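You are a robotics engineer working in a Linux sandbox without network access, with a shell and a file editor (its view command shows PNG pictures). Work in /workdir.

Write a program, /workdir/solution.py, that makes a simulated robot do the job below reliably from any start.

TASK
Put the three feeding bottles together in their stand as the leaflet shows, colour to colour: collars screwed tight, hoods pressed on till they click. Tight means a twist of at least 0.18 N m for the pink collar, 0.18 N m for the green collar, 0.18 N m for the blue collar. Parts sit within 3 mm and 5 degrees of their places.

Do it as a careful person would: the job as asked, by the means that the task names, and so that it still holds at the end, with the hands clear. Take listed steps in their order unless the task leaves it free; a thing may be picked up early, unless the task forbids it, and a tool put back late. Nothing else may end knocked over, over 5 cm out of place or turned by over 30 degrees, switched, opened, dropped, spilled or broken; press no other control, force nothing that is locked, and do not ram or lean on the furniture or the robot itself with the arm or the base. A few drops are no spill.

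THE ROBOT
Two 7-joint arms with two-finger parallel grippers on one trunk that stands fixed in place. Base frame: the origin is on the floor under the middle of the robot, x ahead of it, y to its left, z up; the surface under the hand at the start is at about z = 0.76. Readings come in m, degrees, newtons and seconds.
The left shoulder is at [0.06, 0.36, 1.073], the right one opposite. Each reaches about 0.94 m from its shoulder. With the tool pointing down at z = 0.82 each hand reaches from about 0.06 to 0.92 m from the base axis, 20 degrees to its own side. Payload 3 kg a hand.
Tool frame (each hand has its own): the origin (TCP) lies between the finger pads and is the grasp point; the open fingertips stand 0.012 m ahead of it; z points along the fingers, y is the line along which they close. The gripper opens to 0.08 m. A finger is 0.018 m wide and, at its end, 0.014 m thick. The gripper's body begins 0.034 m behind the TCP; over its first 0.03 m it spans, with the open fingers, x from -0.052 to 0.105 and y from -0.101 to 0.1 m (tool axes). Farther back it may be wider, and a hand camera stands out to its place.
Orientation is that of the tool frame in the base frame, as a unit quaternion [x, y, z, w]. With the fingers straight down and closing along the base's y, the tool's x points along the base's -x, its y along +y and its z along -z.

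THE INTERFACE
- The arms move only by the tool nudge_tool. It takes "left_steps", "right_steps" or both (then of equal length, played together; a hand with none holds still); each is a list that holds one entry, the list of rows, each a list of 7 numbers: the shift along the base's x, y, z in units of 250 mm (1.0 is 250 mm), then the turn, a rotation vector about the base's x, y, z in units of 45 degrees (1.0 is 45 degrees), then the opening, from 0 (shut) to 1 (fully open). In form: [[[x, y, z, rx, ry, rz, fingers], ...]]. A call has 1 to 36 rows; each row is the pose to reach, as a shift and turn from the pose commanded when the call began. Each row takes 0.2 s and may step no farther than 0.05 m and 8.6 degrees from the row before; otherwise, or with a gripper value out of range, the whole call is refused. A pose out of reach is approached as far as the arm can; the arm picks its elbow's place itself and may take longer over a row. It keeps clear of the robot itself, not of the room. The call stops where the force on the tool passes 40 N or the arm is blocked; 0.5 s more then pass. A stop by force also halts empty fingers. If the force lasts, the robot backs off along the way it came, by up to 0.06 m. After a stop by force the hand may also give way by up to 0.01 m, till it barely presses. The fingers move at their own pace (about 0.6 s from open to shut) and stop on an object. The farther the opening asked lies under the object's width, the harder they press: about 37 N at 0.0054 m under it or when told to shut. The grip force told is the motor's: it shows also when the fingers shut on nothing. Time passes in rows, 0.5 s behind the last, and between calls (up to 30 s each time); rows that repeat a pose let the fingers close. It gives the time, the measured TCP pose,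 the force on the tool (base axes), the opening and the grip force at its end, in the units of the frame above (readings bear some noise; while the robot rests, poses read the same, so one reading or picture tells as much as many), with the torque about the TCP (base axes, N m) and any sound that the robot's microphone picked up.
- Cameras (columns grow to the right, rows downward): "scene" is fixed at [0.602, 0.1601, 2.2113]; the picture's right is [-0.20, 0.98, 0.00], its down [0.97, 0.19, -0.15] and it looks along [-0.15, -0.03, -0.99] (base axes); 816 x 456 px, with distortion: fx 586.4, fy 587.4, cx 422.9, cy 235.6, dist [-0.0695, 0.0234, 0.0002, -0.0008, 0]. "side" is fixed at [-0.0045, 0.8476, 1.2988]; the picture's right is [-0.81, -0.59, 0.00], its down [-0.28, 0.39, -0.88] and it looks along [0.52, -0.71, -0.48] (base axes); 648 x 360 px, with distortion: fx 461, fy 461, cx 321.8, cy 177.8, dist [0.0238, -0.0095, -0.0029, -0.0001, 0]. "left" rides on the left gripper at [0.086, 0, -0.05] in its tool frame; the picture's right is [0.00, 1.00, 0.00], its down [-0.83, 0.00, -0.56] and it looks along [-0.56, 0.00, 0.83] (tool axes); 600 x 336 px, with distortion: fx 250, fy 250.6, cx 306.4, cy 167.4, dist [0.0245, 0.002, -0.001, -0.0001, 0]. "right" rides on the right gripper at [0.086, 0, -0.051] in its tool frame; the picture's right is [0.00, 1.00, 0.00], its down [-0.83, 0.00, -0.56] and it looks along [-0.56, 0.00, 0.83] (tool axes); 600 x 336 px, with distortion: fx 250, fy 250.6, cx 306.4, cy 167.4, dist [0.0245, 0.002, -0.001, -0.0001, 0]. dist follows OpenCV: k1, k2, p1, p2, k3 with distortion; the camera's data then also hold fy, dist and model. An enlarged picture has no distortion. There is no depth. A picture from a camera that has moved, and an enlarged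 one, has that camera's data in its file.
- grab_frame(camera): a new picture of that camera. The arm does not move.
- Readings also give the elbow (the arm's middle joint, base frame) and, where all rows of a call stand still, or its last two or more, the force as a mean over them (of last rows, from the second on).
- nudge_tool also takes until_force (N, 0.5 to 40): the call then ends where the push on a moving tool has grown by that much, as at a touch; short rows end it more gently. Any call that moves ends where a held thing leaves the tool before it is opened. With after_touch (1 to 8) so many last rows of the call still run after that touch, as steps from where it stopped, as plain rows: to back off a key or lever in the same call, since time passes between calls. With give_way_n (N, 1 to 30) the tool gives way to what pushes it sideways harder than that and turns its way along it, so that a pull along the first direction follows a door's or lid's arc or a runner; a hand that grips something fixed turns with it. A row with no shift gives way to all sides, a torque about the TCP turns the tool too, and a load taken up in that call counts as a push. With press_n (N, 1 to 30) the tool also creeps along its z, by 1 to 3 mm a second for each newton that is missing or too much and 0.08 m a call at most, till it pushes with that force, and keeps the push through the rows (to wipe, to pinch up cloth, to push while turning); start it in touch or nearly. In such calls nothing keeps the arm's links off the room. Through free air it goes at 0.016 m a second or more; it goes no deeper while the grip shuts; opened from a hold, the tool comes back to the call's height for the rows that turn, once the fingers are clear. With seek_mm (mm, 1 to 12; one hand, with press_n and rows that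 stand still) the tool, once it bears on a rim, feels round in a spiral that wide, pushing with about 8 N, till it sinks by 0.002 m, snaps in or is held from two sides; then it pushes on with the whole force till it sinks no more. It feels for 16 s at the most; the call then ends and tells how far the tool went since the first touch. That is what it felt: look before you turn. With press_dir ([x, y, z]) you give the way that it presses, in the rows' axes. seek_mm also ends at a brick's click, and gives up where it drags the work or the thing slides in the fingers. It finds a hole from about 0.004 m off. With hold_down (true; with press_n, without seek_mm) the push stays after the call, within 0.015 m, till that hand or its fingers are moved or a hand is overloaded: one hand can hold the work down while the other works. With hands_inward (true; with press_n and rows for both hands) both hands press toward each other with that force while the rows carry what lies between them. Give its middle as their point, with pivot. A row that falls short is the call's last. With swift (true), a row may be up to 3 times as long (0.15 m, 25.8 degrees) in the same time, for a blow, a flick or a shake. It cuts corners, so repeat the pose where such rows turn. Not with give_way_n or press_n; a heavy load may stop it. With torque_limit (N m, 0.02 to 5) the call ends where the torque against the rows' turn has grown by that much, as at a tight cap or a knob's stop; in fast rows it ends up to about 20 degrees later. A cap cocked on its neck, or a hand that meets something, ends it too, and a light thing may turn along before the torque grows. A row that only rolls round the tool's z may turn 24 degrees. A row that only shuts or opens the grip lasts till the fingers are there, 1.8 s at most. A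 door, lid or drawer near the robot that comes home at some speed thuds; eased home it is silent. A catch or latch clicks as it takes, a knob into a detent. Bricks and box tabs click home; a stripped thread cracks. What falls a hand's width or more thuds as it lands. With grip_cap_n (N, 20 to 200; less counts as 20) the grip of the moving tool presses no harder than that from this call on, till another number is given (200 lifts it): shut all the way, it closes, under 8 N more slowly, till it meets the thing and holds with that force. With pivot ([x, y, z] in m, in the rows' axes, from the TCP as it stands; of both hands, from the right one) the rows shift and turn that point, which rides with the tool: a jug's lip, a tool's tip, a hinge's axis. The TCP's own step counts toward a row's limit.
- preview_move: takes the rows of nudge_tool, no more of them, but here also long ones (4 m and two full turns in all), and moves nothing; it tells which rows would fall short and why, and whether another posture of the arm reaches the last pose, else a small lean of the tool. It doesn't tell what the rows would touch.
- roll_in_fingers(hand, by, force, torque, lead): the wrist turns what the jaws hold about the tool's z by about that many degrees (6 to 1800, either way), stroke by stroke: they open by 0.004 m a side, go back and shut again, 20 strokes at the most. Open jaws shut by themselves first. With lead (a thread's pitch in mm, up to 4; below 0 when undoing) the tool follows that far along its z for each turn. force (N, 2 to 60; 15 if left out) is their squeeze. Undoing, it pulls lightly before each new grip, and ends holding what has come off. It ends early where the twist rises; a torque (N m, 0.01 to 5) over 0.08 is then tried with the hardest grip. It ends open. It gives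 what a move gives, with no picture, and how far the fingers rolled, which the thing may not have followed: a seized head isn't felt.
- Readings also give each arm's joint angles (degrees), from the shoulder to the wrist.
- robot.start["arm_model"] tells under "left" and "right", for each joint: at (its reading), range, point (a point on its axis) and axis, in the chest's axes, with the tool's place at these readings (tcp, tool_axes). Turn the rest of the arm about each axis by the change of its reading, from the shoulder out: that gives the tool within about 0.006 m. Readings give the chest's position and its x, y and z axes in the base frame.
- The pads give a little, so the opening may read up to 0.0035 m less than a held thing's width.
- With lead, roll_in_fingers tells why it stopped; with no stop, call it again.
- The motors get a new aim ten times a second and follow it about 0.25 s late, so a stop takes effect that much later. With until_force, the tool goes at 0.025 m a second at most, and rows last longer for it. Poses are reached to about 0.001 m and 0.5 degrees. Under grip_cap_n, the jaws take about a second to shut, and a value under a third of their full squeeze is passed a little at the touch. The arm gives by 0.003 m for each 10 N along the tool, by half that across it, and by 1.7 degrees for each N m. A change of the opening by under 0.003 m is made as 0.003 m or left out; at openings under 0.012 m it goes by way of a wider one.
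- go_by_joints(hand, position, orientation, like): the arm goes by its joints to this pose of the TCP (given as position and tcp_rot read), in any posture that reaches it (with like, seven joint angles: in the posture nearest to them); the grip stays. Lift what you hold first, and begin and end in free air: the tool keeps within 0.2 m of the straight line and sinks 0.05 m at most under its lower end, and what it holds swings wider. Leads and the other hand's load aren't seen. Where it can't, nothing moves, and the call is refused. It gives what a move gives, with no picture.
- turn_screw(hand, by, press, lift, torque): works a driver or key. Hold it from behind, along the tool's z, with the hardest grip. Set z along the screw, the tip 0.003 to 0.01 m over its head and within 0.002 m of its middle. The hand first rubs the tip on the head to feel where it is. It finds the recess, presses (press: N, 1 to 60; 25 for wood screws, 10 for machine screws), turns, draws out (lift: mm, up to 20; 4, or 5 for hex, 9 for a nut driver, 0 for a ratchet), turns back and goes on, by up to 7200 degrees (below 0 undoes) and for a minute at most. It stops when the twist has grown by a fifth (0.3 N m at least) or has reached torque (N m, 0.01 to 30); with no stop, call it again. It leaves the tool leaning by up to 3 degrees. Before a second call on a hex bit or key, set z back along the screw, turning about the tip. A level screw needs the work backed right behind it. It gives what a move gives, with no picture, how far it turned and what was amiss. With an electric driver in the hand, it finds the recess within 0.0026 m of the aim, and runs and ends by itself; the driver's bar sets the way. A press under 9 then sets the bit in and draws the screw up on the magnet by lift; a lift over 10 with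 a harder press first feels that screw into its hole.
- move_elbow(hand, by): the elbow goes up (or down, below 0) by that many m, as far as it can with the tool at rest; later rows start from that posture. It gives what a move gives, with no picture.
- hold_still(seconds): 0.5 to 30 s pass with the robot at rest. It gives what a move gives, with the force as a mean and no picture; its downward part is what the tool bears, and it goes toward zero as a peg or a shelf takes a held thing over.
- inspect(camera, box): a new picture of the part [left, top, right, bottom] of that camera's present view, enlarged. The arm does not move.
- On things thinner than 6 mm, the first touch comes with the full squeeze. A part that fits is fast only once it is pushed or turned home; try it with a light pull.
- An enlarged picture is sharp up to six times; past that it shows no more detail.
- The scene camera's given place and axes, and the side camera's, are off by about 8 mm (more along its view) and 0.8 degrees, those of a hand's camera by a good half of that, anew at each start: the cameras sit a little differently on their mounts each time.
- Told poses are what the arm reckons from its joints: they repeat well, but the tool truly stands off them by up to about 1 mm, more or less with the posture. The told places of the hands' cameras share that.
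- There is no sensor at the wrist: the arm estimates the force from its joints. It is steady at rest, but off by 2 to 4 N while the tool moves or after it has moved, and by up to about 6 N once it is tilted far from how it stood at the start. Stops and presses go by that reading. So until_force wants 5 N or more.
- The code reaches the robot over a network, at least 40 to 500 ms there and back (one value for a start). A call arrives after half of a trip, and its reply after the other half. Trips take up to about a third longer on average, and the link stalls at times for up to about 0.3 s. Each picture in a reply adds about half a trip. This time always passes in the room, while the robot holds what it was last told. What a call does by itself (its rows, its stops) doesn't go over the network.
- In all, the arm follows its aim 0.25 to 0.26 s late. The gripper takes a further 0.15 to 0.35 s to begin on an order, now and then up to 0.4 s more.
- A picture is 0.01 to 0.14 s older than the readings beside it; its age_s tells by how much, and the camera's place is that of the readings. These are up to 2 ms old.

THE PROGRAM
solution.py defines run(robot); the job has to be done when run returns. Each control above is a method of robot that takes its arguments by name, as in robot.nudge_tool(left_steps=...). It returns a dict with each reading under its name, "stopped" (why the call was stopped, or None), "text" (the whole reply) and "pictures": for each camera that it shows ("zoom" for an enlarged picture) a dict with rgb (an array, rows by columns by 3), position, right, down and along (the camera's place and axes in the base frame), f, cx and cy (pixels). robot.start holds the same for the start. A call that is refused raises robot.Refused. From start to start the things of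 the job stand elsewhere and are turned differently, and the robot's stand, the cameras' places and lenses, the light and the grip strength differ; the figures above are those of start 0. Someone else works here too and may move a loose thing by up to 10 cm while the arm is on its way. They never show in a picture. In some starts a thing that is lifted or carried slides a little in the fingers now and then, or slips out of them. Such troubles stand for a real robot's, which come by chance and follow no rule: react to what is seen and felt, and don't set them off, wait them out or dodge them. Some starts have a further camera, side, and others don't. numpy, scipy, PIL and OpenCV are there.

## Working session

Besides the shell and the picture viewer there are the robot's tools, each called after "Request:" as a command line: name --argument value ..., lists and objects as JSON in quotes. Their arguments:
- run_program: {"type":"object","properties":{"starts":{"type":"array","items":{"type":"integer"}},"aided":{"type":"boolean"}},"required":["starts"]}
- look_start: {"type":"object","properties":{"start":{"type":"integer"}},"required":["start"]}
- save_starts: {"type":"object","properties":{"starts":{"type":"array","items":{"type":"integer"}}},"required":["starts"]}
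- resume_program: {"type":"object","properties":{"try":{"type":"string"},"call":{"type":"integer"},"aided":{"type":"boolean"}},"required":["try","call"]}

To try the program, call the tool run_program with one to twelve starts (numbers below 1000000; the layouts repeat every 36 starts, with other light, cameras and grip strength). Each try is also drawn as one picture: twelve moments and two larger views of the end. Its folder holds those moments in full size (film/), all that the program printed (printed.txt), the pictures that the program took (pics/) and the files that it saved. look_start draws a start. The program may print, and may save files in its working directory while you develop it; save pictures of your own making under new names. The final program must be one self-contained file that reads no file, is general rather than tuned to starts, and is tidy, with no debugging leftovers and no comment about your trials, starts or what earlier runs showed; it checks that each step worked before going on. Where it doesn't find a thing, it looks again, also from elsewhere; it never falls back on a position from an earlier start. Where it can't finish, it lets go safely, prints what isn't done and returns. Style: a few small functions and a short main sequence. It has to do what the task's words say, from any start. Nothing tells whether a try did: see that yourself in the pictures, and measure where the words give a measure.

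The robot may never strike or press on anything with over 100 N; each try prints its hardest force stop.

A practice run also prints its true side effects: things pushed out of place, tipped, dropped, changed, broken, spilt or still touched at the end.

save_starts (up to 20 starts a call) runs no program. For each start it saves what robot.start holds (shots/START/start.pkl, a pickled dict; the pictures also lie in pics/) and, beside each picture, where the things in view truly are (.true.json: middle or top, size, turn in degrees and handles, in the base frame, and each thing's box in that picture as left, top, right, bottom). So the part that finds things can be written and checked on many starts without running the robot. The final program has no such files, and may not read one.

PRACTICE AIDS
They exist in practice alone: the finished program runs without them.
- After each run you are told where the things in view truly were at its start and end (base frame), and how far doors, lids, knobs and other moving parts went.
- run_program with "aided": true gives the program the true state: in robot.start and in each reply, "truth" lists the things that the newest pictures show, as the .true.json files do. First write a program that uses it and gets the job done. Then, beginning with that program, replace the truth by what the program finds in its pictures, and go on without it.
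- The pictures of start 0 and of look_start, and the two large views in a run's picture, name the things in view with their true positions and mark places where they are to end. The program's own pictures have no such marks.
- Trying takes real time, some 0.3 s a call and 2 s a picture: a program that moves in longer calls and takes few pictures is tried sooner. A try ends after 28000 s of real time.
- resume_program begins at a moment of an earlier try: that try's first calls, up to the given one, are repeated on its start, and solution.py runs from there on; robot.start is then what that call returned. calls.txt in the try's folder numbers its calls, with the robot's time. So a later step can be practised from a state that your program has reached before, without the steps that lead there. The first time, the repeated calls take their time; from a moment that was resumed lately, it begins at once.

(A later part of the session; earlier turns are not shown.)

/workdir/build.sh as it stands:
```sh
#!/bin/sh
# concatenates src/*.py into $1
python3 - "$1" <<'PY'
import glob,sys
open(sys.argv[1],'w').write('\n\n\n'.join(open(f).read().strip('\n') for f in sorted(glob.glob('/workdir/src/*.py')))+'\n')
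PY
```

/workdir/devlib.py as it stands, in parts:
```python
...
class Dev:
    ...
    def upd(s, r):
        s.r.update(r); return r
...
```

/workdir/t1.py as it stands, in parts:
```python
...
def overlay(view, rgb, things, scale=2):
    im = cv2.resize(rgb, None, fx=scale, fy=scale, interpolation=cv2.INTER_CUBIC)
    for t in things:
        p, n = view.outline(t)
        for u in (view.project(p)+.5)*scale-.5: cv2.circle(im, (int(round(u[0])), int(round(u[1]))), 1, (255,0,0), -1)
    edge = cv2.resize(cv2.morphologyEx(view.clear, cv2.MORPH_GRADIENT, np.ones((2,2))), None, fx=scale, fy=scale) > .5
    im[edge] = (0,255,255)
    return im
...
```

View /workdir/v/s12.png

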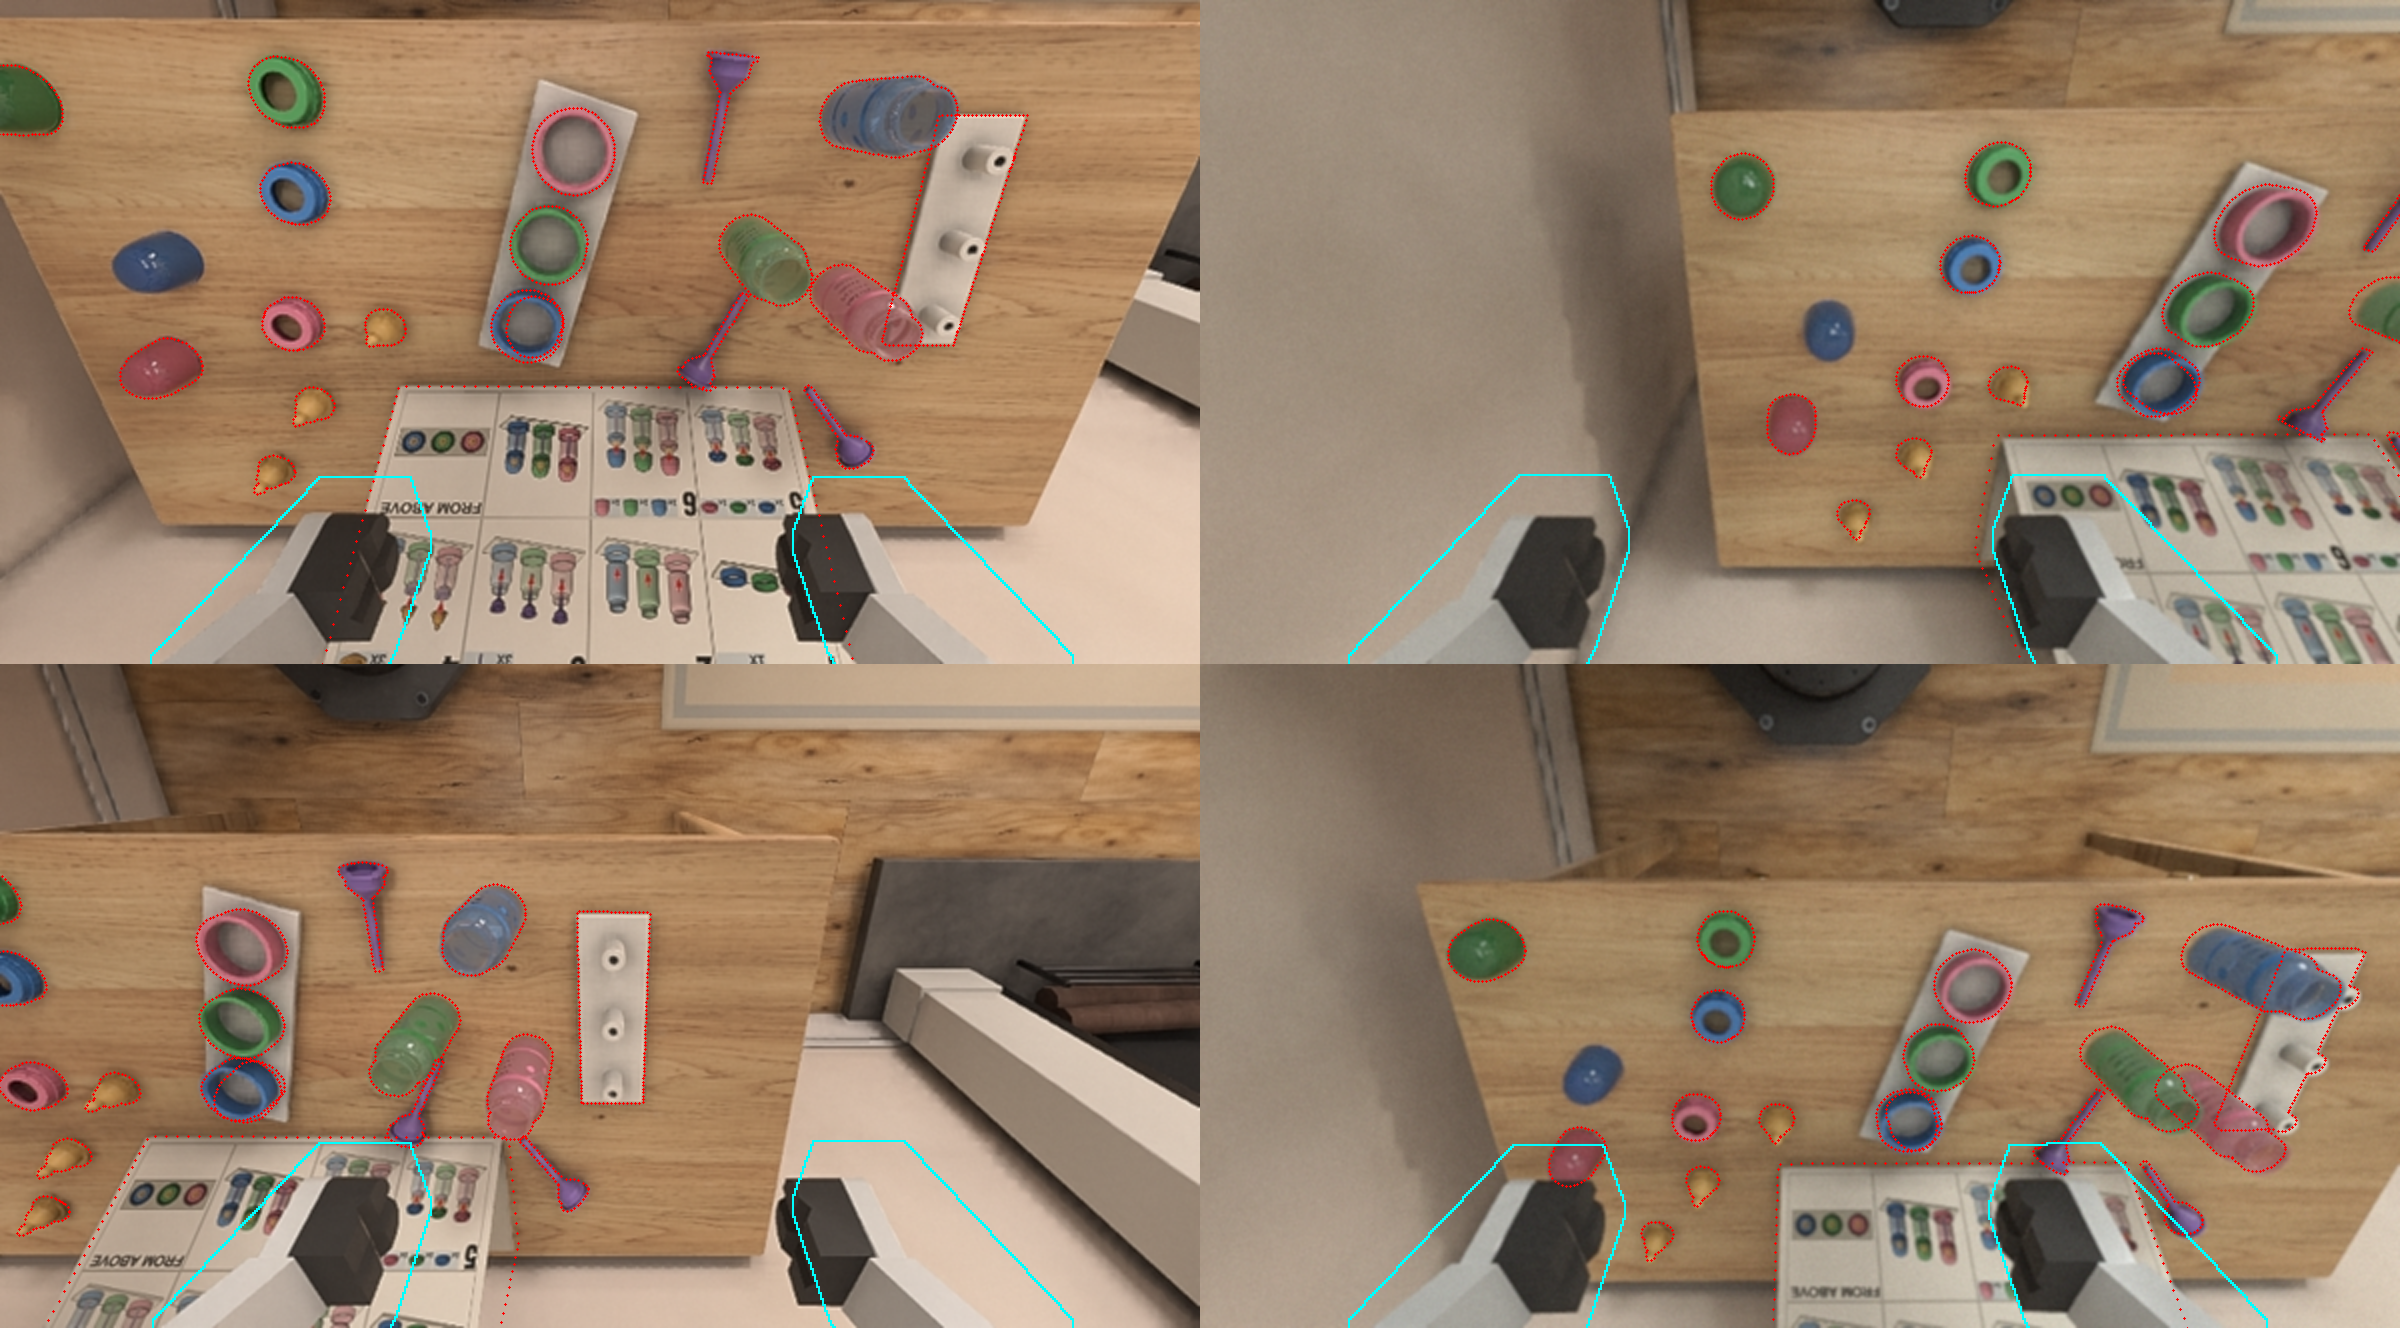

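```bash
cd /workdir
for r in 009 010 011; do echo "== $r"; sed -n '/^def run/,$p' runs/${r}_start0/solution.py; cut -c1-190 runs/${r}_start0/printed.txt | head -32; done
```

```text
== 009
def run(robot):
    d = Dev(robot)
    d.upd(robot.hold_still(seconds=0.5))
    T = np.array([0.547, 0.2122])
    def tr(r): print("     ",[ (t['centre'],t['yaw'],t['tilt']) for t in r['truth'] if ('pink' in t['name'] and 'hood' not in t['name']) or 'stand' in t['name']])
    for stroke in range(3):
        z = d.pose("right")[0][2]
        d.jaw("right", 0.062)
        d.move("right", [*T, z+0.002], spin=180, turn=8); d.move("right", [*T, z+0.002], ori(120)); d.show("right","back"); print(d.r["right_joint angles"])
        d.jaw("right", 0, grip_cap_n=200); d.show("right", "grip")
        for k in range(4):
            r = d.upd(robot.nudge_tool(right_steps=[[[0,0,0,0,0,-i*5/45,0] for i in range(1,10)]+[[0,0,0,0,0,-45/45,0]]*2], press_n=15)); d.show("right", "turn")
            tr(r)
    d.zoom("left", [*T, 0.88], 0.04)
    print(d.r["right_joint angles"])
back t 114.0 [0.5467, 0.2128, 0.9036] F [-1.1, -1.0, 1.4] T [0.02, -0.16, 0.05] w 0.0615 0.1 stop: None []
[66.8, 50.5, -25.6, 71.1, 21.6, 63.2, -80.0]
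grip t 116.0 [0.5468, 0.2128, 0.9039] F [-1.4, -0.3, -0.9] T [-0.09, -0.22, -0.04] w 0.0456 36.9 stop: None []
turn t 118.9 [0.5479, 0.2131, 0.9031] F [-1.9, -2.4, 14.7] T [-0.14, -0.03, 0.04] w 0.0456 37.0 stop: None []
      [([0.559, 0.127, 0.776], -82.0, 0), ([0.547, 0.212, 0.827], -1.0, 0), ([0.547, 0.213, 0.887], -60.0, 0)]
turn t 121.8 [0.5487, 0.2126, 0.9026] F [-0.5, -5.5, 15.9] T [0.03, -0.12, 0.06] w 0.0456 36.6 stop: None []
      [([0.559, 0.127, 0.776], -82.0, 0), ([0.547, 0.212, 0.827], -1.0, 0), ([0.547, 0.213, 0.887], -105.0, 0)]
turn t 124.7 [0.5482, 0.2122, 0.9019] F [0.0, -4.2, 14.9] T [-0.2, 0.0, 0.02] w 0.0456 37.3 stop: None []
      [([0.559, 0.127, 0.776], -82.0, 0), ([0.547, 0.212, 0.827], -2.0, 0), ([0.547, 0.213, 0.886], -150.0, 0)]
turn t 127.6 [0.5482, 0.2124, 0.9014] F [-1.3, -6.1, 14.2] T [-0.09, 0.07, 0.13] w 0.0456 36.9 stop: None []
      [([0.559, 0.127, 0.776], -82.0, 0), ([0.547, 0.213, 0.827], -2.0, 1), ([0.547, 0.213, 0.886], 165.0, 1)]
back t 136.1 [0.5463, 0.2119, 0.9032] F [-1.0, 0.4, 0.1] T [-0.06, -0.21, 0.02] w 0.0616 0.0 stop: None []
[61.2, 48.6, -17.0, 71.8, 14.7, 61.8, -77.5]
grip t 137.9 [0.547, 0.2116, 0.9031] F [1.3, -1.0, -0.4] T [0.0, 0.0, 0.05] w 0.0456 37.6 stop: None []
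turn t 140.8 [0.5475, 0.2124, 0.9025] F [-1.3, -3.8, 14.6] T [0.06, 0.21, 0.11] w 0.0456 37.1 stop: None []
      [([0.559, 0.127, 0.776], -82.0, 0), ([0.547, 0.212, 0.827], -4.0, 0), ([0.547, 0.213, 0.885], 120.0, 0)]
turn t 143.7 [0.5485, 0.2122, 0.9019] F [-2.4, -4.0, 14.3] T [-0.26, -0.21, 0.11] w 0.0456 37.4 stop: None []
      [([0.559, 0.127, 0.776], -82.0, 0), ([0.547, 0.212, 0.827], -4.0, 0), ([0.548, 0.213, 0.885], 75.0, 0)]
turn t 146.6 [0.5478, 0.212, 0.9016] F [2.1, -4.1, 13.0] T [-0.11, 0.17, -0.06] w 0.0456 37.2 stop: None []
      [([0.559, 0.127, 0.776], -82.0, 0), ([0.547, 0.212, 0.827], -5.0, 0), ([0.547, 0.212, 0.884], 30.0, 0)]
turn t 149.5 [0.5481, 0.2122, 0.9009] F [-2.8, -4.8, 16.9] T [-0.12, 0.0, -0.04] w 0.0456 36.9 stop: None []
      [([0.559, 0.127, 0.776], -82.0, 0), ([0.547, 0.212, 0.827], -5.0, 0), ([0.547, 0.213, 0.884], -15.0, 0)]
back t 157.7 [0.5464, 0.2124, 0.9021] F [0.7, -1.0, 0.6] T [0.09, 0.03, 0.02] w 0.0616 0.1 stop: None []
[56.7, 47.7, -10.3, 72.4, 9.0, 60.5, -74.8]
grip t 159.7 [0.5465, 0.2123, 0.9021] F [0.5, -0.9, 0.8] T [0.08, 0.03, 0.01] w 0.0456 36.6 stop: None []
turn t 162.6 [0.5484, 0.2132, 0.9013] F [0.0, -2.8, 15.5] T [0.1, -0.04, -0.02] w 0.0456 36.2 stop: None []
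      [([0.559, 0.127, 0.776], -82.0, 0), ([0.547, 0.212, 0.827], -6.0, 0), ([0.547, 0.213, 0.883], -59.0, 0)]
turn t 165.4 [0.5481, 0.2126, 0.9008] F [-0.1, -1.9, 14.0] T [-0.06, 0.02, 0.04] w 0.0456 36.9 stop: None []
      [([0.559, 0.127, 0.776], -82.0, 0), ([0.547, 0.212, 0.827], -9.0, 0), ([0.547, 0.212, 0.883], -104.0, 0)]
turn t 168.4 [0.5476, 0.2116, 0.9002] F [-0.8, -3.4, 14.3] T [-0.4, 0.07, 0.05] w 0.0456 36.8 stop: None []
      [([0.559, 0.127, 0.776], -82.0, 0), ([0.546, 0.212, 0.827], -31.0, 0), ([0.546, 0.212, 0.883], -149.0, 0)]
turn t 171.2 [0.548, 0.2118, 0.9001] F [-1.9, -3.8, 15.4] T [-0.17, -0.07, 0.18] w 0.0456 37.1 stop: None []
== 010
def run(robot):
    d = Dev(robot)
    d.upd(robot.hold_still(seconds=0.5))
    T = np.array([0.547, 0.2122])
    def rel(r):
        t={t['name']:t for t in r['truth']}
        return t['pink feeding bottle']['yaw'], (t['pink collar']['yaw']-t['pink feeding bottle']['yaw']+180)%360-180, t['bottle stand']['yaw']
    def tz(tag,n=6):
        v=[]
        for i in range(n):
            r=d.upd(robot.hold_still(seconds=0.5)); v.append(r["right_wrist_torque"][2])
        print(tag, "Tz", v, round(np.mean(v),3), "F", r["right_contact_force"], rel(r))
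    tz("start")
    z = d.pose("right")[0][2]
    d.jaw("right", 0.062)
    d.move("right", [*T, z+0.003], spin=150, turn=8); d.move("right", [*T, z+0.003], ori(90))
    tz("free after ccw")
    d.move("right", spin=-5, turn=2); tz("free after cw")
    d.move("right", [*T, z+0.002]); d.jaw("right", 0, grip_cap_n=200); tz("grip")
    for press in (10, 20, 30):
        d.upd(robot.nudge_tool(right_steps=[[[0,0,0,0,0,0,0]]*8], press_n=press, hold_down=True)); tz("pressed %d"%press)
        r=d.upd(robot.nudge_tool(right_steps=[[[0,0,0,0,0,-i*2/45,0] for i in range(1,11)]], press_n=press, hold_down=True)); tz("turned %d"%press)
    for lim in (0.1,0.15,0.2,0.3):
        r=d.upd(robot.nudge_tool(right_steps=[[[0,0,0,0,0,i*1/45,0] for i in range(1,3)]], press_n=30, hold_down=True)); tz("eased",3)
        r=d.upd(robot.nudge_tool(right_steps=[[[0,0,0,0,0,-i*1.5/45,0] for i in range(1,13)]], press_n=30, hold_down=True, torque_limit=lim)); print(lim, r["stopped"]); tz("lim",3)
start Tz [0.14, 0.13, 0.14, 0.13, 0.13, 0.13] 0.133 F [-1.6, -4.2, 14.6] (-76.0, -118.0, -82.0)
free after ccw Tz [0.02, 0.02, 0.01, 0.02, 0.02, 0.02] 0.018 F [0.5, -1.3, 0.4] (-74.0, -118.0, -82.0)
free after cw Tz [0.05, 0.05, 0.05, 0.06, 0.06, 0.06] 0.055 F [-2.8, -1.5, 1.0] (-74.0, -118.0, -82.0)
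grip Tz [0.03, 0.02, 0.03, 0.04, 0.03, 0.03] 0.03 F [-1.4, -2.0, 0.7] (-75.0, -118.0, -82.0)
pressed 10 Tz [0.06, 0.06, 0.06, 0.07, 0.06, 0.07] 0.063 F [-1.9, -3.0, 9.3] (-75.0, -118.0, -82.0)
turned 10 Tz [0.02, 0.02, 0.02, 0.01, 0.01, 0.01] 0.015 F [-0.7, -1.7, 9.8] (-95.0, -118.0, -82.0)
pressed 20 Tz [0.03, 0.02, 0.03, 0.02, 0.02, 0.02] 0.023 F [-2.6, -3.7, 19.7] (-95.0, -118.0, -82.0)
turned 20 Tz [0.16, 0.15, 0.16, 0.16, 0.15, 0.14] 0.153 F [-0.3, -2.1, 18.3] (-108.0, -125.0, -82.0)
pressed 30 Tz [0.17, 0.16, 0.16, 0.16, 0.16, 0.15] 0.16 F [-1.3, -7.3, 30.7] (-108.0, -125.0, -82.0)
turned 30 Tz [0.24, 0.22, 0.19, 0.18, 0.18, 0.17] 0.197 F [-1.6, -6.2, 30.7] (-119.0, -134.0, -82.0)
eased Tz [0.05, 0.07, 0.08] 0.067 F [-2.1, -6.8, 30.5] (-117.0, -134.0, -82.0)
0.1 stopped in row 2 (right hand): the torque grew by the amount asked; the commanded pose is now the measured one
lim Tz [0.14, 0.13, 0.13] 0.133 F [-2.2, -1.5, 5.3] (-117.0, -134.0, -82.0)
eased Tz [0.05, 0.05, 0.07] 0.057 F [-4.3, -7.5, 28.7] (-116.0, -133.0, -82.0)
0.15 stopped in row 2 (right hand): the torque grew by the amount asked; the commanded pose is now the measured one
lim Tz [-0.09, -0.09, -0.08] -0.087 F [-2.0, -0.3, 3.5] (-116.0, -134.0, -82.0)
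eased Tz [-0.02, -0.01, 0.01] -0.007 F [-4.9, -7.1, 28.3] (-114.0, -134.0, -82.0)
0.2 stopped in row 3 (right hand): the torque grew by the amount asked; the commanded pose is now the measured one
lim Tz [0.15, 0.15, 0.15] 0.15 F [-0.7, -2.7, 4.8] (-115.0, -134.0, -82.0)
eased Tz [0.14, 0.14, 0.15] 0.143 F [-3.6, -6.6, 27.9] (-114.0, -133.0, -82.0)
0.3 stopped in row 7 (right hand): the torque grew by the amount asked; the commanded pose is now the measured one
lim Tz [0.15, 0.15, 0.15] 0.15 F [-2.5, -2.9, 5.7] (-121.0, -135.0, -82.0)
== 011
def run(robot):
    d = Dev(robot)
    d.upd(robot.hold_still(seconds=0.5))
    T = np.array([0.547, 0.2122])
    def rel(r):
        t={t['name']:t for t in r['truth']}
        return t['pink feeding bottle']['yaw'], (t['pink collar']['yaw']-t['pink feeding bottle']['yaw']+180)%360-180
    def tz(tag):
        r=d.upd(robot.hold_still(seconds=0.5))
        print(tag, "Tz", r["right_wrist_torque"][2], r["left_wrist_torque"][2], rel(r), [l for l in r["text"].split("\n") if not l.startswith(("left", "right", "chest", "clock"))])
    d.move("left", [0.45,0.45,1.1], ori(-60,70), grip=1)
    d.move("right", [*T, 1.0]); d.move("right", [0.48,0.0,1.15], ori(30)); d.move("right", [0.48,0.0,1.15], ori(100))
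    R=ori(-70,90); Q=np.array([0.48,0,1.055])
    d.move("left", Q-0.1*R[:,2], R); d.move("left", Q, R, step=0.015, hold=1); d.show("left")
    d.jaw("left",0,grip_cap_n=200); d.show("left")
    d.zoom("side", Q+[0,0,0.05], 0.15)
    tz("0")
    for k in range(26):
        r=d.upd(robot.nudge_tool(right_steps=[[[0,0,0,0,0,-i*2/45,0] for i in range(1,4)]]))
        if 'rack' in r['text'] or r['stopped']: print(r['text'].split("\n")[-2:])
        tz(str(6*k+6))
 t 187.1 [0.4805, 0.0005, 1.0551] F [-4.8, -0.8, -1.0] T [-0.67, 0.1, 0.63] w 0.08 0.0 stop: None []
 t 189.1 [0.4805, 0.0006, 1.0549] F [-2.6, -1.6, -1.4] T [-0.73, 0.01, 0.57] w 0.0526 36.8 stop: None []
Traceback (most recent call last):
  File "solution.py", line 63, in run
    d.zoom("side", Q+[0,0,0.05], 0.15)
    ~~~~~~^^^^^^^^^^^^^^^^^^^^^^^^^^^^
  File "solution.py", line 43, in zoom
    c, (W, H) = s.cam(name)
                ~~~~~^^^^^^
  File "solution.py", line 41, in cam
    c = s.robot.start["pictures"][name]; return c, c["rgb"].shape[1::-1]
        ~~~~~~~~~~~~~~~~~~~~~~~~~^^^^^^
KeyError: 'side'
```

```bash
cd /workdir && for r in 013 014; do echo "== $r"; sed -n '/^def run/,$p' runs/${r}_start0/solution.py | tail -n +8; cut -c1-150 runs/${r}_start0/printed.txt | head -48; done
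```

```text
== 013
    def tz(tag,r):
        print(tag, "Tz", r["right_wrist_torque"][2], r["left_wrist_torque"][2], r["right_contact_force"][2], rel(r), [l for l in r["text"].split("\n") if not l.startswith(("left", "right", "chest", "clock"))])
    d.move("left", [0.45,0.45,1.1], ori(-60,70), grip=1)
    d.move("right", [*T, 1.0]); d.move("right", [0.48,0.0,1.15], ori(100))
    R=ori(-70,90); Q=np.array([0.48,0,1.055])
    d.move("left", Q-0.1*R[:,2], R); d.move("left", Q, R, step=0.015, hold=1); d.show("left")
    tz("0",d.jaw("left",0,grip_cap_n=200))
    for k in range(30):
        kw = dict(press_n=12) if k>=22 else {}
        r=d.upd(robot.nudge_tool(right_steps=[[[0,0,0,0,0,-i*1/45,0] for i in range(1,7)]],**kw))
        tz(str(6*k+6),r)
 t 175.9 [0.4799, 0.0012, 1.0555] F [-4.4, -3.6, -1.2] T [-0.57, 0.18, 0.59] w 0.08 0.0 stop: None []
0 Tz 0.1 0.52 -0.5 (18.0, -52.0) []
6 Tz 0.89 -0.14 1.1 (16.0, -55.0) []
12 Tz 1.15 -0.33 -0.9 (11.0, -56.0) []
18 Tz 0.99 -0.22 0.0 (6.0, -57.0) []
24 Tz 0.98 -0.48 1.3 (6.0, -58.0) []
30 Tz 0.82 -0.32 0.0 (6.0, -59.0) []
36 Tz 0.57 -0.16 -1.7 (6.0, -59.0) []
42 Tz 0.3 0.1 0.0 (7.0, -59.0) []
48 Tz 0.63 -0.18 -0.6 (6.0, -59.0) []
54 Tz 1.04 -0.56 -0.1 (5.0, -59.0) []
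60 Tz 0.93 -0.33 0.7 (4.0, -60.0) []
66 Tz 0.72 -0.07 -1.4 (4.0, -60.0) []
72 Tz 0.51 -0.02 -1.9 (4.0, -60.0) []
78 Tz 0.42 0.05 -0.2 (5.0, -60.0) []
84 Tz 1.02 -0.41 -0.4 (4.0, -61.0) []
90 Tz 0.85 -0.19 1.7 (4.0, -61.0) []
96 Tz 0.78 -0.23 -0.7 (4.0, -61.0) []
102 Tz 0.6 0.13 1.2 (4.0, -61.0) []
108 Tz 0.31 0.42 1.2 (5.0, -62.0) []
114 Tz 0.89 -0.24 0.6 (4.0, -62.0) []
120 Tz 0.94 -0.37 -0.4 (3.0, -62.0) []
126 Tz 0.86 -0.21 -0.3 (4.0, -62.0) []
132 Tz 0.66 -0.04 -0.9 (4.0, -62.0) []
138 Tz 0.15 0.44 11.6 (5.0, -69.0) []
144 Tz 0.12 0.52 10.6 (5.0, -75.0) []
150 Tz 0.08 0.55 11.1 (5.0, -81.0) []
156 Tz 0.09 0.59 12.2 (5.0, -87.0) []
162 Tz 0.13 0.54 11.7 (5.0, -93.0) []
168 Tz 0.07 0.52 10.8 (5.0, -99.0) []
174 Tz 0.07 0.48 12.2 (5.0, -105.0) []
180 Tz 0.44 0.17 13.3 (5.0, -106.0) []
== 014
        print(tag, "T", r["right_wrist_torque"], r["left_wrist_torque"][2], r["right_contact_force"], rel(r), [l for l in r["text"].split("\n") if not l.startswith(("left", "right", "chest", "clock"))])
    def turn(a,press):
        kw = dict(press_n=press) if press else {}
        tz("%d@%d"%(a,press), d.upd(robot.nudge_tool(right_steps=[[[0,0,0,0,0,-i*a/5/45,0] for i in range(1,6)]],**kw)))
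    for a,p in [(3,12)]*3+[(3,20)]*6+[(3,30)]*10+[(-3,0)]*2+[(-3,5)]*4+[(-3,20)]*3: turn(a,p)
3@12 T [-0.03, -0.01, 0.35] 0.32 [-0.3, -0.3, 11.3] (5.0, -106.0, 1, 1, 0.056) []
3@12 T [-0.17, -0.08, 0.72] -0.26 [-1.7, 0.3, 10.2] (4.0, -106.0, 1, 1, 0.055) []
3@12 T [-0.02, -0.01, 0.98] -0.46 [-0.8, -1.0, 10.6] (4.0, -106.0, 1, 1, 0.056) []
3@20 T [-0.1, 0.24, 1.03] -0.42 [-0.8, -0.3, 17.3] (4.0, -106.0, 1, 1, 0.056) []
3@20 T [-0.14, 0.31, 0.91] -0.27 [-1.2, 0.5, 18.6] (4.0, -106.0, 1, 1, 0.056) []
3@20 T [-0.06, 0.17, 1.04] -0.34 [-3.8, -2.1, 20.7] (4.0, -106.0, 1, 1, 0.056) []
3@20 T [-0.1, 0.19, 0.88] -0.26 [-4.1, -2.5, 20.6] (4.0, -106.0, 1, 1, 0.056) []
3@20 T [-0.01, 0.24, 0.74] -0.28 [-2.3, -3.3, 19.9] (4.0, -106.0, 1, 1, 0.056) []
3@20 T [0.03, -0.01, 0.67] -0.25 [-5.1, -4.0, 18.7] (4.0, -106.0, 1, 1, 0.056) []
3@30 T [-0.04, 0.17, 0.84] -0.32 [-4.8, -5.3, 26.7] (4.0, -106.0, 1, 1, 0.055) []
3@30 T [-0.01, 0.25, 0.79] -0.25 [-3.6, -4.2, 28.0] (4.0, -106.0, 1, 1, 0.056) []
3@30 T [0.04, 0.1, 0.93] -0.35 [-4.6, -4.6, 28.2] (4.0, -106.0, 1, 1, 0.056) []
3@30 T [0.06, 0.28, 1.27] -0.67 [-4.3, -4.0, 28.9] (3.0, -106.0, 1, 1, 0.056) []
3@30 T [-0.04, 0.08, 1.51] -0.9 [-5.0, -5.3, 29.6] (2.0, -106.0, 1, 1, 0.056) []
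3@30 T [0.0, 0.19, 1.2] -0.55 [-4.6, -4.2, 30.4] (-1.0, -106.0, 1, 1, 0.056) []
3@30 T [0.08, 0.03, 1.28] -0.56 [-3.1, -2.8, 31.0] (-2.0, -106.0, 1, 1, 0.055) []
3@30 T [-0.09, 0.13, 1.28] -0.63 [-3.3, -2.5, 27.8] (-2.0, -106.0, 1, 1, 0.056) []
3@30 T [-0.07, 0.14, 1.29] -0.64 [-3.4, -2.6, 27.9] (-2.0, -106.0, 1, 1, 0.056) []
3@30 T [-0.07, 0.14, 1.27] -0.63 [-3.2, -2.6, 27.9] (-2.0, -106.0, 1, 1, 0.056) []
-3@0 T [0.01, -0.08, 0.56] 0.29 [-2.4, -1.9, 27.0] (-1.0, -105.0, 1, 1, 0.055) []
-3@0 T [0.1, 0.0, -0.09] 0.82 [-3.4, -2.8, 25.5] (1.0, -105.0, 1, 1, 0.055) []
-3@5 T [0.29, 0.08, -0.04] 0.55 [-2.0, -4.5, 8.7] (1.0, -102.0, 1, 1, 0.056) []
-3@5 T [0.07, -0.02, -0.44] 0.92 [-2.5, -2.5, 5.3] (2.0, -101.0, 1, 1, 0.056) []
-3@5 T [-0.14, -0.05, -0.64] 1.16 [-1.9, -2.6, 5.3] (3.0, -101.0, 1, 1, 0.056) []
-3@5 T [-0.24, -0.16, -0.88] 1.41 [-1.8, -1.4, 2.7] (4.0, -100.0, 1, 1, 0.056) []
-3@20 T [-0.2, -0.02, -0.07] 0.51 [-1.7, -3.9, 18.1] (2.0, -94.0, 1, 1, 0.056) []
-3@20 T [-0.14, -0.04, -0.01] 0.61 [-0.7, -4.0, 20.3] (2.0, -91.0, 1, 1, 0.056) []
-3@20 T [-0.18, -0.09, 0.0] 0.79 [-1.4, -4.2, 19.8] (2.0, -88.0, 1, 1, 0.056) []
```

```bash
cd /workdir && sed -n '/^def run/,$p' runs/013_start0/solution.py | head -8; cat runs/013_start0/calls.txt | sed -n '1,3p;108,125p'; tail -3 runs/013_start0/calls.txt; sed -n '/^def run/,$p' runs/014_start0/solution.py | head -8
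```

```text
def run(robot):
    d = Dev(robot)
    d.upd(robot.hold_still(seconds=0.5))
    T = np.array([0.547, 0.2122])
    def rel(r):
        t={t['name']:t for t in r['truth']}
        return t['pink feeding bottle']['yaw'], (t['pink collar']['yaw']-t['pink feeding bottle']['yaw']+180)%360-180
    def tz(tag,r):
1 1.8 s nudge_tool
2 4.1 s nudge_tool
3 6.6 s nudge_tool
108 198.7 s nudge_tool
109 200.6 s nudge_tool
110 202.5 s nudge_tool
111 204.4 s nudge_tool
112 206.3 s nudge_tool
113 208.2 s nudge_tool
114 210.1 s nudge_tool
115 212.0 s nudge_tool
116 213.9 s nudge_tool
117 215.8 s nudge_tool
118 217.6 s nudge_tool
119 219.5 s nudge_tool
120 221.4 s nudge_tool
121 223.3 s nudge_tool
122 225.2 s nudge_tool
123 227.1 s nudge_tool
124 229.0 s nudge_tool
125 230.9 s nudge_tool
125 230.9 s nudge_tool
126 232.8 s nudge_tool
127 234.8 s nudge_tool
def run(robot):
    d = Dev(robot)
    d.upd(robot.hold_still(seconds=0.5))
    def rel(r):
        t={t['name']:t for t in r['truth']}
        return t['pink feeding bottle']['yaw'], (t['pink collar']['yaw']-t['pink feeding bottle']['yaw']+180)%360-180, t['pink collar']['tilt'], t['pink feeding bottle']['tilt'],round(t['pink collar']['centre'][2]-t['pink feeding bottle']['centre'][2],3)
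    def tz(tag,r):
        print(tag, "T", r["right_wrist_torque"], r["left_wrist_torque"][2], r["right_contact_force"], rel(r), [l for l in r["text"].split("\n") if not l.startswith(("left", "right", "chest", "clock"))])
```

```bash
cd /workdir && cat > exp.py <<'EOF'
def run(robot):
    d = Dev(robot)
    d.upd(robot.hold_still(seconds=0.5))
    def rel(r):
        t={t['name']:t for t in r['truth']}
        return t['pink feeding bottle']['yaw'], (t['pink collar']['yaw']-t['pink feeding bottle']['yaw']+180)%360-180
    def tz(tag,r):
        print(tag, "T", r["right_wrist_torque"][2], r["left_wrist_torque"][2], r["right_contact_force"], rel(r), [l for l in r["text"].split("\n") if 'heard' in l or 'stopped' in l])
        return r["right_wrist_torque"][2]
    tz("p", d.upd(robot.nudge_tool(right_steps=[[[0,0,0,0,0,0,0]]*12], press_n=30, hold_down=True)))
    for k in range(40):
        a = 12 if k<4 else 3
        t = tz(str(a), d.upd(robot.nudge_tool(right_steps=[[[0,0,0,0,0,-i*a/5/45,0] for i in range(1,6)]], press_n=30, hold_down=True)))
        if t > 1.2: break
EOF
cat devlib.py exp.py > solution.py
```

```text
(no output)
```

Request:
resume_program --try "013_start0" --call 97 --aided true

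```text
start 0: the program ran to its end; ended at 199 s after 12 calls; force stops 0; side effects: wh fb bottle pink is still touched; wh fb collar pink is still touched; picture: runs/017_start0/film.png
truly, at the start (base frame, m): bottle stand middle [0.559, 0.127, 0.776], turned -82.0 degrees; pink feeding bottle middle [0.473, 0.332, 0.817], turned 20.0 degrees; vent tube middle [0.515, 0.51, 0.775], turned -39.0 degrees; teat middle [0.42, -0.057, 0.782], turned 159.0 degrees; green feeding bottle middle [0.429, 0.214, 0.817], turned -25.0 degrees; vent tube middle [0.34, 0.366, 0.768], turned -126.0 degrees; teat middle [0.386, -0.186, 0.782], turned 40.0 degrees; blue feeding bottle middle [0.418, 0.554, 0.817], turned 87.0 degrees; vent tube middle [0.581, 0.341, 0.771], turned 146.0 degrees; teat middle [0.517, -0.048, 0.782], turned 172.0 degrees; pink collar middle [0.703, -0.19, 0.769], turned 179.0 degrees; pink hood middle [0.401, -0.301, 0.785], turned 138.0 degrees; green collar middle [0.494, -0.148, 0.769], turned -9.0 degrees; green hood middle [0.656, -0.273, 0.785], turned 33.0 degrees; blue collar middle [0.407, 0.092, 0.769], turned -75.0 degrees; blue hood middle [0.578, -0.136, 0.785], turned -48.0 degrees
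truly, at the end (base frame, m): bottle stand middle [0.559, 0.127, 0.776], turned -82.0 degrees; pink feeding bottle middle [0.479, -0.002, 1.069], turned 11.0 degrees; vent tube middle [0.516, 0.509, 0.775], turned -37.0 degrees; teat middle [0.42, -0.057, 0.782], turned 159.0 degrees; green feeding bottle middle [0.429, 0.215, 0.817], turned -24.0 degrees; vent tube middle [0.34, 0.366, 0.768], turned -126.0 degrees; blue feeding bottle middle [0.418, 0.554, 0.817], turned 87.0 degrees; vent tube middle [0.48, -0.002, 1.078], turned 49.0 degrees; teat middle [0.48, 0.0, 1.145], turned 113.0 degrees; pink collar middle [0.48, -0.001, 1.125], turned -95.0 degrees; pink hood middle [0.401, -0.301, 0.785], turned 138.0 degrees; green collar middle [0.494, -0.148, 0.769], turned -9.0 degrees; green hood middle [0.656, -0.273, 0.785], turned 33.0 degrees; blue collar middle [0.407, 0.092, 0.769], turned -75.0 degrees; blue hood middle [0.578, -0.136, 0.785], turned -48.0 degrees; bottle leaflet middle [0.764, 0.1, 0.893], turned -90.0 degrees
p T 0.05 0.63 [-2.1, -4.2, 28.6] (18.0, -52.0) []
12 T 0.05 0.49 [-1.3, -0.5, 29.6] (18.0, -64.0) []
12 T 0.09 0.56 [-0.9, -2.3, 29.9] (18.0, -76.0) []
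12 T 0.04 0.65 [-0.7, -1.9, 29.6] (18.0, -88.0) []
12 T 0.1 0.68 [-0.3, -1.3, 29.8] (18.0, -100.0) []
3 T 0.08 0.55 [0.3, -1.1, 30.0] (18.0, -104.0) []
3 T 0.33 0.25 [-0.2, -2.6, 28.9] (18.0, -106.0) []
3 T 0.76 -0.2 [-0.3, -2.5, 27.7] (16.0, -106.0) []
3 T 0.9 -0.3 [-0.4, -2.6, 29.4] (13.0, -106.0) []
3 T 1.11 -0.53 [4.0, -1.5, 28.7] (11.0, -106.0) []
3 T 1.27 -0.59 [1.6, -4.1, 28.9] (11.0, -106.0) []
```

```bash
cd /workdir; ls -d runs/017*
```

```text
runs/017_start0
```

```bash
cd /workdir
sed -n '/^def run/,$p' runs/012_start0/solution.py | tail -n +9; cut -c1-120 runs/012_start0/printed.txt | head -8; tail -70 runs/012_start0/calls.txt | awk '{printf "%s:%s:%s ", $1,$2,substr($4,1,3)}'
```

```text
        r=d.upd(robot.hold_still(seconds=0.5))
        print(tag, "Tz", r["right_wrist_torque"][2], r["left_wrist_torque"][2], rel(r), [l for l in r["text"].split("\n") if not l.startswith(("left", "right", "chest", "clock"))])
    d.move("left", [0.45,0.45,1.1], ori(-60,70), grip=1)
    d.move("right", [*T, 1.0]); d.move("right", [0.48,0.0,1.15], ori(30)); d.move("right", [0.48,0.0,1.15], ori(100))
    R=ori(-70,90); Q=np.array([0.48,0,1.055])
    d.move("left", Q-0.1*R[:,2], R); d.move("left", Q, R, step=0.015, hold=1); d.show("left")
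    d.jaw("left",0,grip_cap_n=200); d.show("left")
    tz("0")
    for k in range(26):
        r=d.upd(robot.nudge_tool(right_steps=[[[0,0,0,0,0,-i*2/45,0] for i in range(1,4)]]))
        if 'rack' in r['text'] or r['stopped']: print(r['text'].split("\n")[-2:])
        tz(str(6*k+6))
 t 187.1 [0.4805, 0.0005, 1.0551] F [-4.8, -0.8, -1.0] T [-0.67, 0.1, 0.63] w 0.08 0.0 stop: None []
 t 189.1 [0.4805, 0.0006, 1.0549] F [-2.6, -1.6, -1.4] T [-0.73, 0.01, 0.57] w 0.0526 36.8 stop: None []
0 Tz 0.07 0.56 (84.0, -118.0) []
6 Tz 1.13 -0.55 (82.0, -118.0) []
12 Tz 0.95 -0.35 (83.0, -119.0) []
18 Tz 0.67 -0.12 (83.0, -118.0) []
24 Tz 0.5 0.12 (83.0, -118.0) []
30 Tz 0.65 -0.05 (83.0, -118.0) []
86:151.5:nud 87:156.8:nud 88:157.7:nud 89:159.7:nud 90:162.6:nud 91:165.4:nud 92:168.4:nud 93:171.2:nud 94:171.4:ins 95:172.7:hol 96:174.4:nud 97:175.7:nud 98:179.0:nud 99:181.7:nud 100:184.8:nud 101:187.1:nud 102:189.1:nud 103:190.3:hol 104:191.5:nud 105:192.7:hol 106:194.0:nud 107:195.2:hol 108:196.5:nud 109:197.7:hol 110:198.9:nud 111:200.1:hol 112:201.6:nud 113:202.8:hol 114:204.1:nud 115:205.3:hol 116:206.6:nud 117:207.8:hol 118:209.1:nud 119:210.2:hol 120:211.6:nud 121:212.8:hol 122:214.1:nud 123:215.3:hol 124:216.6:nud 125:217.7:hol 126:219.0:nud 127:220.2:hol 128:221.5:nud 129:222.7:hol 130:224.0:nud 131:225.1:hol 132:226.4:nud 133:227.6:hol 134:228.9:nud 135:230.1:hol 136:231.4:nud 137:232.6:hol 138:233.8:nud 139:235.0:hol 140:236.3:nud 141:237.5:hol 142:238.8:nud 143:240.0:hol 144:241.3:nud 145:242.5:hol 146:243.8:nud 147:244.9:hol 148:246.2:nud 149:247.4:hol 150:248.7:nud 151:249.9:hol 152:251.3:nud 153:252.5:hol 154:253.7:nud 155:254.9:hol 
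```

```bash
cd /workdir && cat > exp.py <<'EOF'
def run(robot):
    d = Dev(robot)
    d.upd(robot.hold_still(seconds=0.5))
    def rel(r):
        t={t['name']:t for t in r['truth']}
        y=lambda n: t[n]['yaw']
        top=[x for x in r['truth'] if x['name'] in ('teat','vent tube') and x['centre'][2]>1]
        return y('pink feeding bottle'), (y('pink collar')-y('pink feeding bottle')+180)%360-180, [(x['yaw']-y('pink feeding bottle')+180)%360-180 for x in top]
    def tz(tag,r):
        print(tag, "T", r["right_wrist_torque"][2], r["left_wrist_torque"][2], r["right_contact_force"], rel(r), [l for l in r["text"].split("\n") if 'heard' in l or 'stopped' in l])
        return r["right_wrist_torque"][2]
    def turn(a,p=25):
        return tz(str(a), d.upd(robot.nudge_tool(right_steps=[[[0,0,0,0,0,-i*a/5/45,0] for i in range(1,6)]], press_n=p, hold_down=True)))
    tz("p", d.upd(robot.nudge_tool(right_steps=[[[0,0,0,0,0,0,0]]*12], press_n=25, hold_down=True)))
    for k in range(20):
        if turn(3) > 0.7: break
    for k in range(8): turn(-5)
    for k in range(20):
        if turn(4) > 0.7: break
EOF
cat devlib.py exp.py > solution.py
```

```text
(no output)
```

Request:
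resume_program --try "012_start0" --call 102 --aided true

```text
start 0: the program ran to its end; ended at 231 s after 24 calls; force stops 0; side effects: wh fb bottle pink is still touched; wh fb collar pink is still touched; picture: runs/018_start0/film.png
truly, at the start (base frame, m): bottle stand middle [0.559, 0.127, 0.776], turned -82.0 degrees; pink feeding bottle middle [0.473, 0.332, 0.817], turned 20.0 degrees; vent tube middle [0.515, 0.51, 0.775], turned -39.0 degrees; teat middle [0.42, -0.057, 0.782], turned 159.0 degrees; green feeding bottle middle [0.429, 0.214, 0.817], turned -25.0 degrees; vent tube middle [0.34, 0.366, 0.768], turned -126.0 degrees; teat middle [0.386, -0.186, 0.782], turned 40.0 degrees; blue feeding bottle middle [0.418, 0.554, 0.817], turned 87.0 degrees; vent tube middle [0.581, 0.341, 0.771], turned 146.0 degrees; teat middle [0.517, -0.048, 0.782], turned 172.0 degrees; pink collar middle [0.703, -0.19, 0.769], turned 179.0 degrees; pink hood middle [0.401, -0.301, 0.785], turned 138.0 degrees; green collar middle [0.494, -0.148, 0.769], turned -9.0 degrees; green hood middle [0.656, -0.273, 0.785], turned 33.0 degrees; blue collar middle [0.407, 0.092, 0.769], turned -75.0 degrees; blue hood middle [0.578, -0.136, 0.785], turned -48.0 degrees
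truly, at the end (base frame, m): bottle stand middle [0.559, 0.127, 0.776], turned -82.0 degrees; pink feeding bottle middle [0.48, -0.001, 1.069], turned 90.0 degrees; vent tube middle [0.516, 0.509, 0.775], turned -37.0 degrees; teat middle [0.42, -0.057, 0.782], turned 159.0 degrees; green feeding bottle middle [0.429, 0.215, 0.817], turned -24.0 degrees; vent tube middle [0.34, 0.366, 0.768], turned -126.0 degrees; blue feeding bottle middle [0.418, 0.554, 0.817], turned 87.0 degrees; vent tube middle [0.481, 0.0, 1.078], turned 128.0 degrees; teat middle [0.481, 0.0, 1.146], turned -171.0 degrees; pink collar middle [0.481, 0.0, 1.125], turned -43.0 degrees; pink hood middle [0.401, -0.301, 0.785], turned 138.0 degrees; green collar middle [0.494, -0.148, 0.769], turned -9.0 degrees; green hood middle [0.656, -0.273, 0.785], turned 33.0 degrees; blue collar middle [0.407, 0.092, 0.769], turned -75.0 degrees; blue hood middle [0.578, -0.136, 0.785], turned -48.0 degrees; bottle leaflet middle [0.764, 0.1, 0.893], turned -90.0 degrees
p T 0.17 0.46 [-2.6, -2.1, 24.0] (84.0, -118.0, [39.0, 102.0]) []
3 T 0.1 0.47 [-2.9, -2.9, 23.7] (84.0, -121.0, [38.0, 102.0]) []
3 T 0.13 0.44 [-1.6, -2.3, 26.2] (84.0, -124.0, [38.0, 101.0]) []
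3 T 0.27 0.4 [-1.5, -1.0, 25.1] (84.0, -127.0, [38.0, 101.0]) []
3 T 0.49 0.1 [-2.0, -3.0, 20.6] (84.0, -129.0, [38.0, 100.0]) []
3 T 0.57 -0.14 [-3.0, -3.7, 24.8] (83.0, -131.0, [38.0, 100.0]) []
3 T 0.73 -0.04 [-0.7, -1.0, 22.9] (83.0, -132.0, [37.0, 99.0]) []
-5 T -0.17 0.92 [-2.0, 0.6, 23.3] (85.0, -133.0, [37.0, 99.0]) []
-5 T -0.47 1.31 [-1.1, -0.7, 23.3] (87.0, -132.0, [38.0, 100.0]) []
-5 T -0.29 1.09 [-2.0, -1.0, 23.2] (91.0, -130.0, [38.0, 101.0]) []
-5 T -0.13 0.9 [-3.5, -2.7, 24.0] (92.0, -126.0, [38.0, 100.0]) []
-5 T -0.01 0.76 [-1.8, -2.2, 23.2] (92.0, -121.0, [38.0, 101.0]) []
-5 T -0.04 0.75 [-2.4, -1.7, 23.8] (92.0, -116.0, [38.0, 101.0]) []
-5 T 0.03 0.84 [-4.0, 0.0, 22.6] (92.0, -111.0, [38.0, 101.0]) []
-5 T 0.03 0.56 [-5.7, 0.3, 23.9] (92.0, -106.0, [38.0, 101.0]) []
4 T 0.1 0.49 [-5.0, -2.8, 24.2] (91.0, -108.0, [38.0, 102.0]) []
4 T 0.1 0.49 [-1.4, -2.0, 22.2] (91.0, -112.0, [38.0, 102.0]) []
4 T 0.07 0.46 [-3.6, -2.6, 25.5] (91.0, -116.0, [38.0, 101.0]) []
4 T 0.1 0.42 [-4.6, -3.6, 24.7] (91.0, -120.0, [38.0, 101.0]) []
4 T 0.19 0.33 [-2.5, -3.0, 24.6] (91.0, -124.0, [38.0, 101.0]) []
4 T 0.28 0.31 [-2.5, -3.1, 25.2] (91.0, -128.0, [38.0, 100.0]) []
4 T 0.62 0.04 [-4.1, -2.2, 24.8] (90.0, -130.0, [38.0, 100.0]) []
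4 T 0.78 -0.23 [-4.0, -3.3, 26.6] (90.0, -133.0, [38.0, 99.0]) []
```

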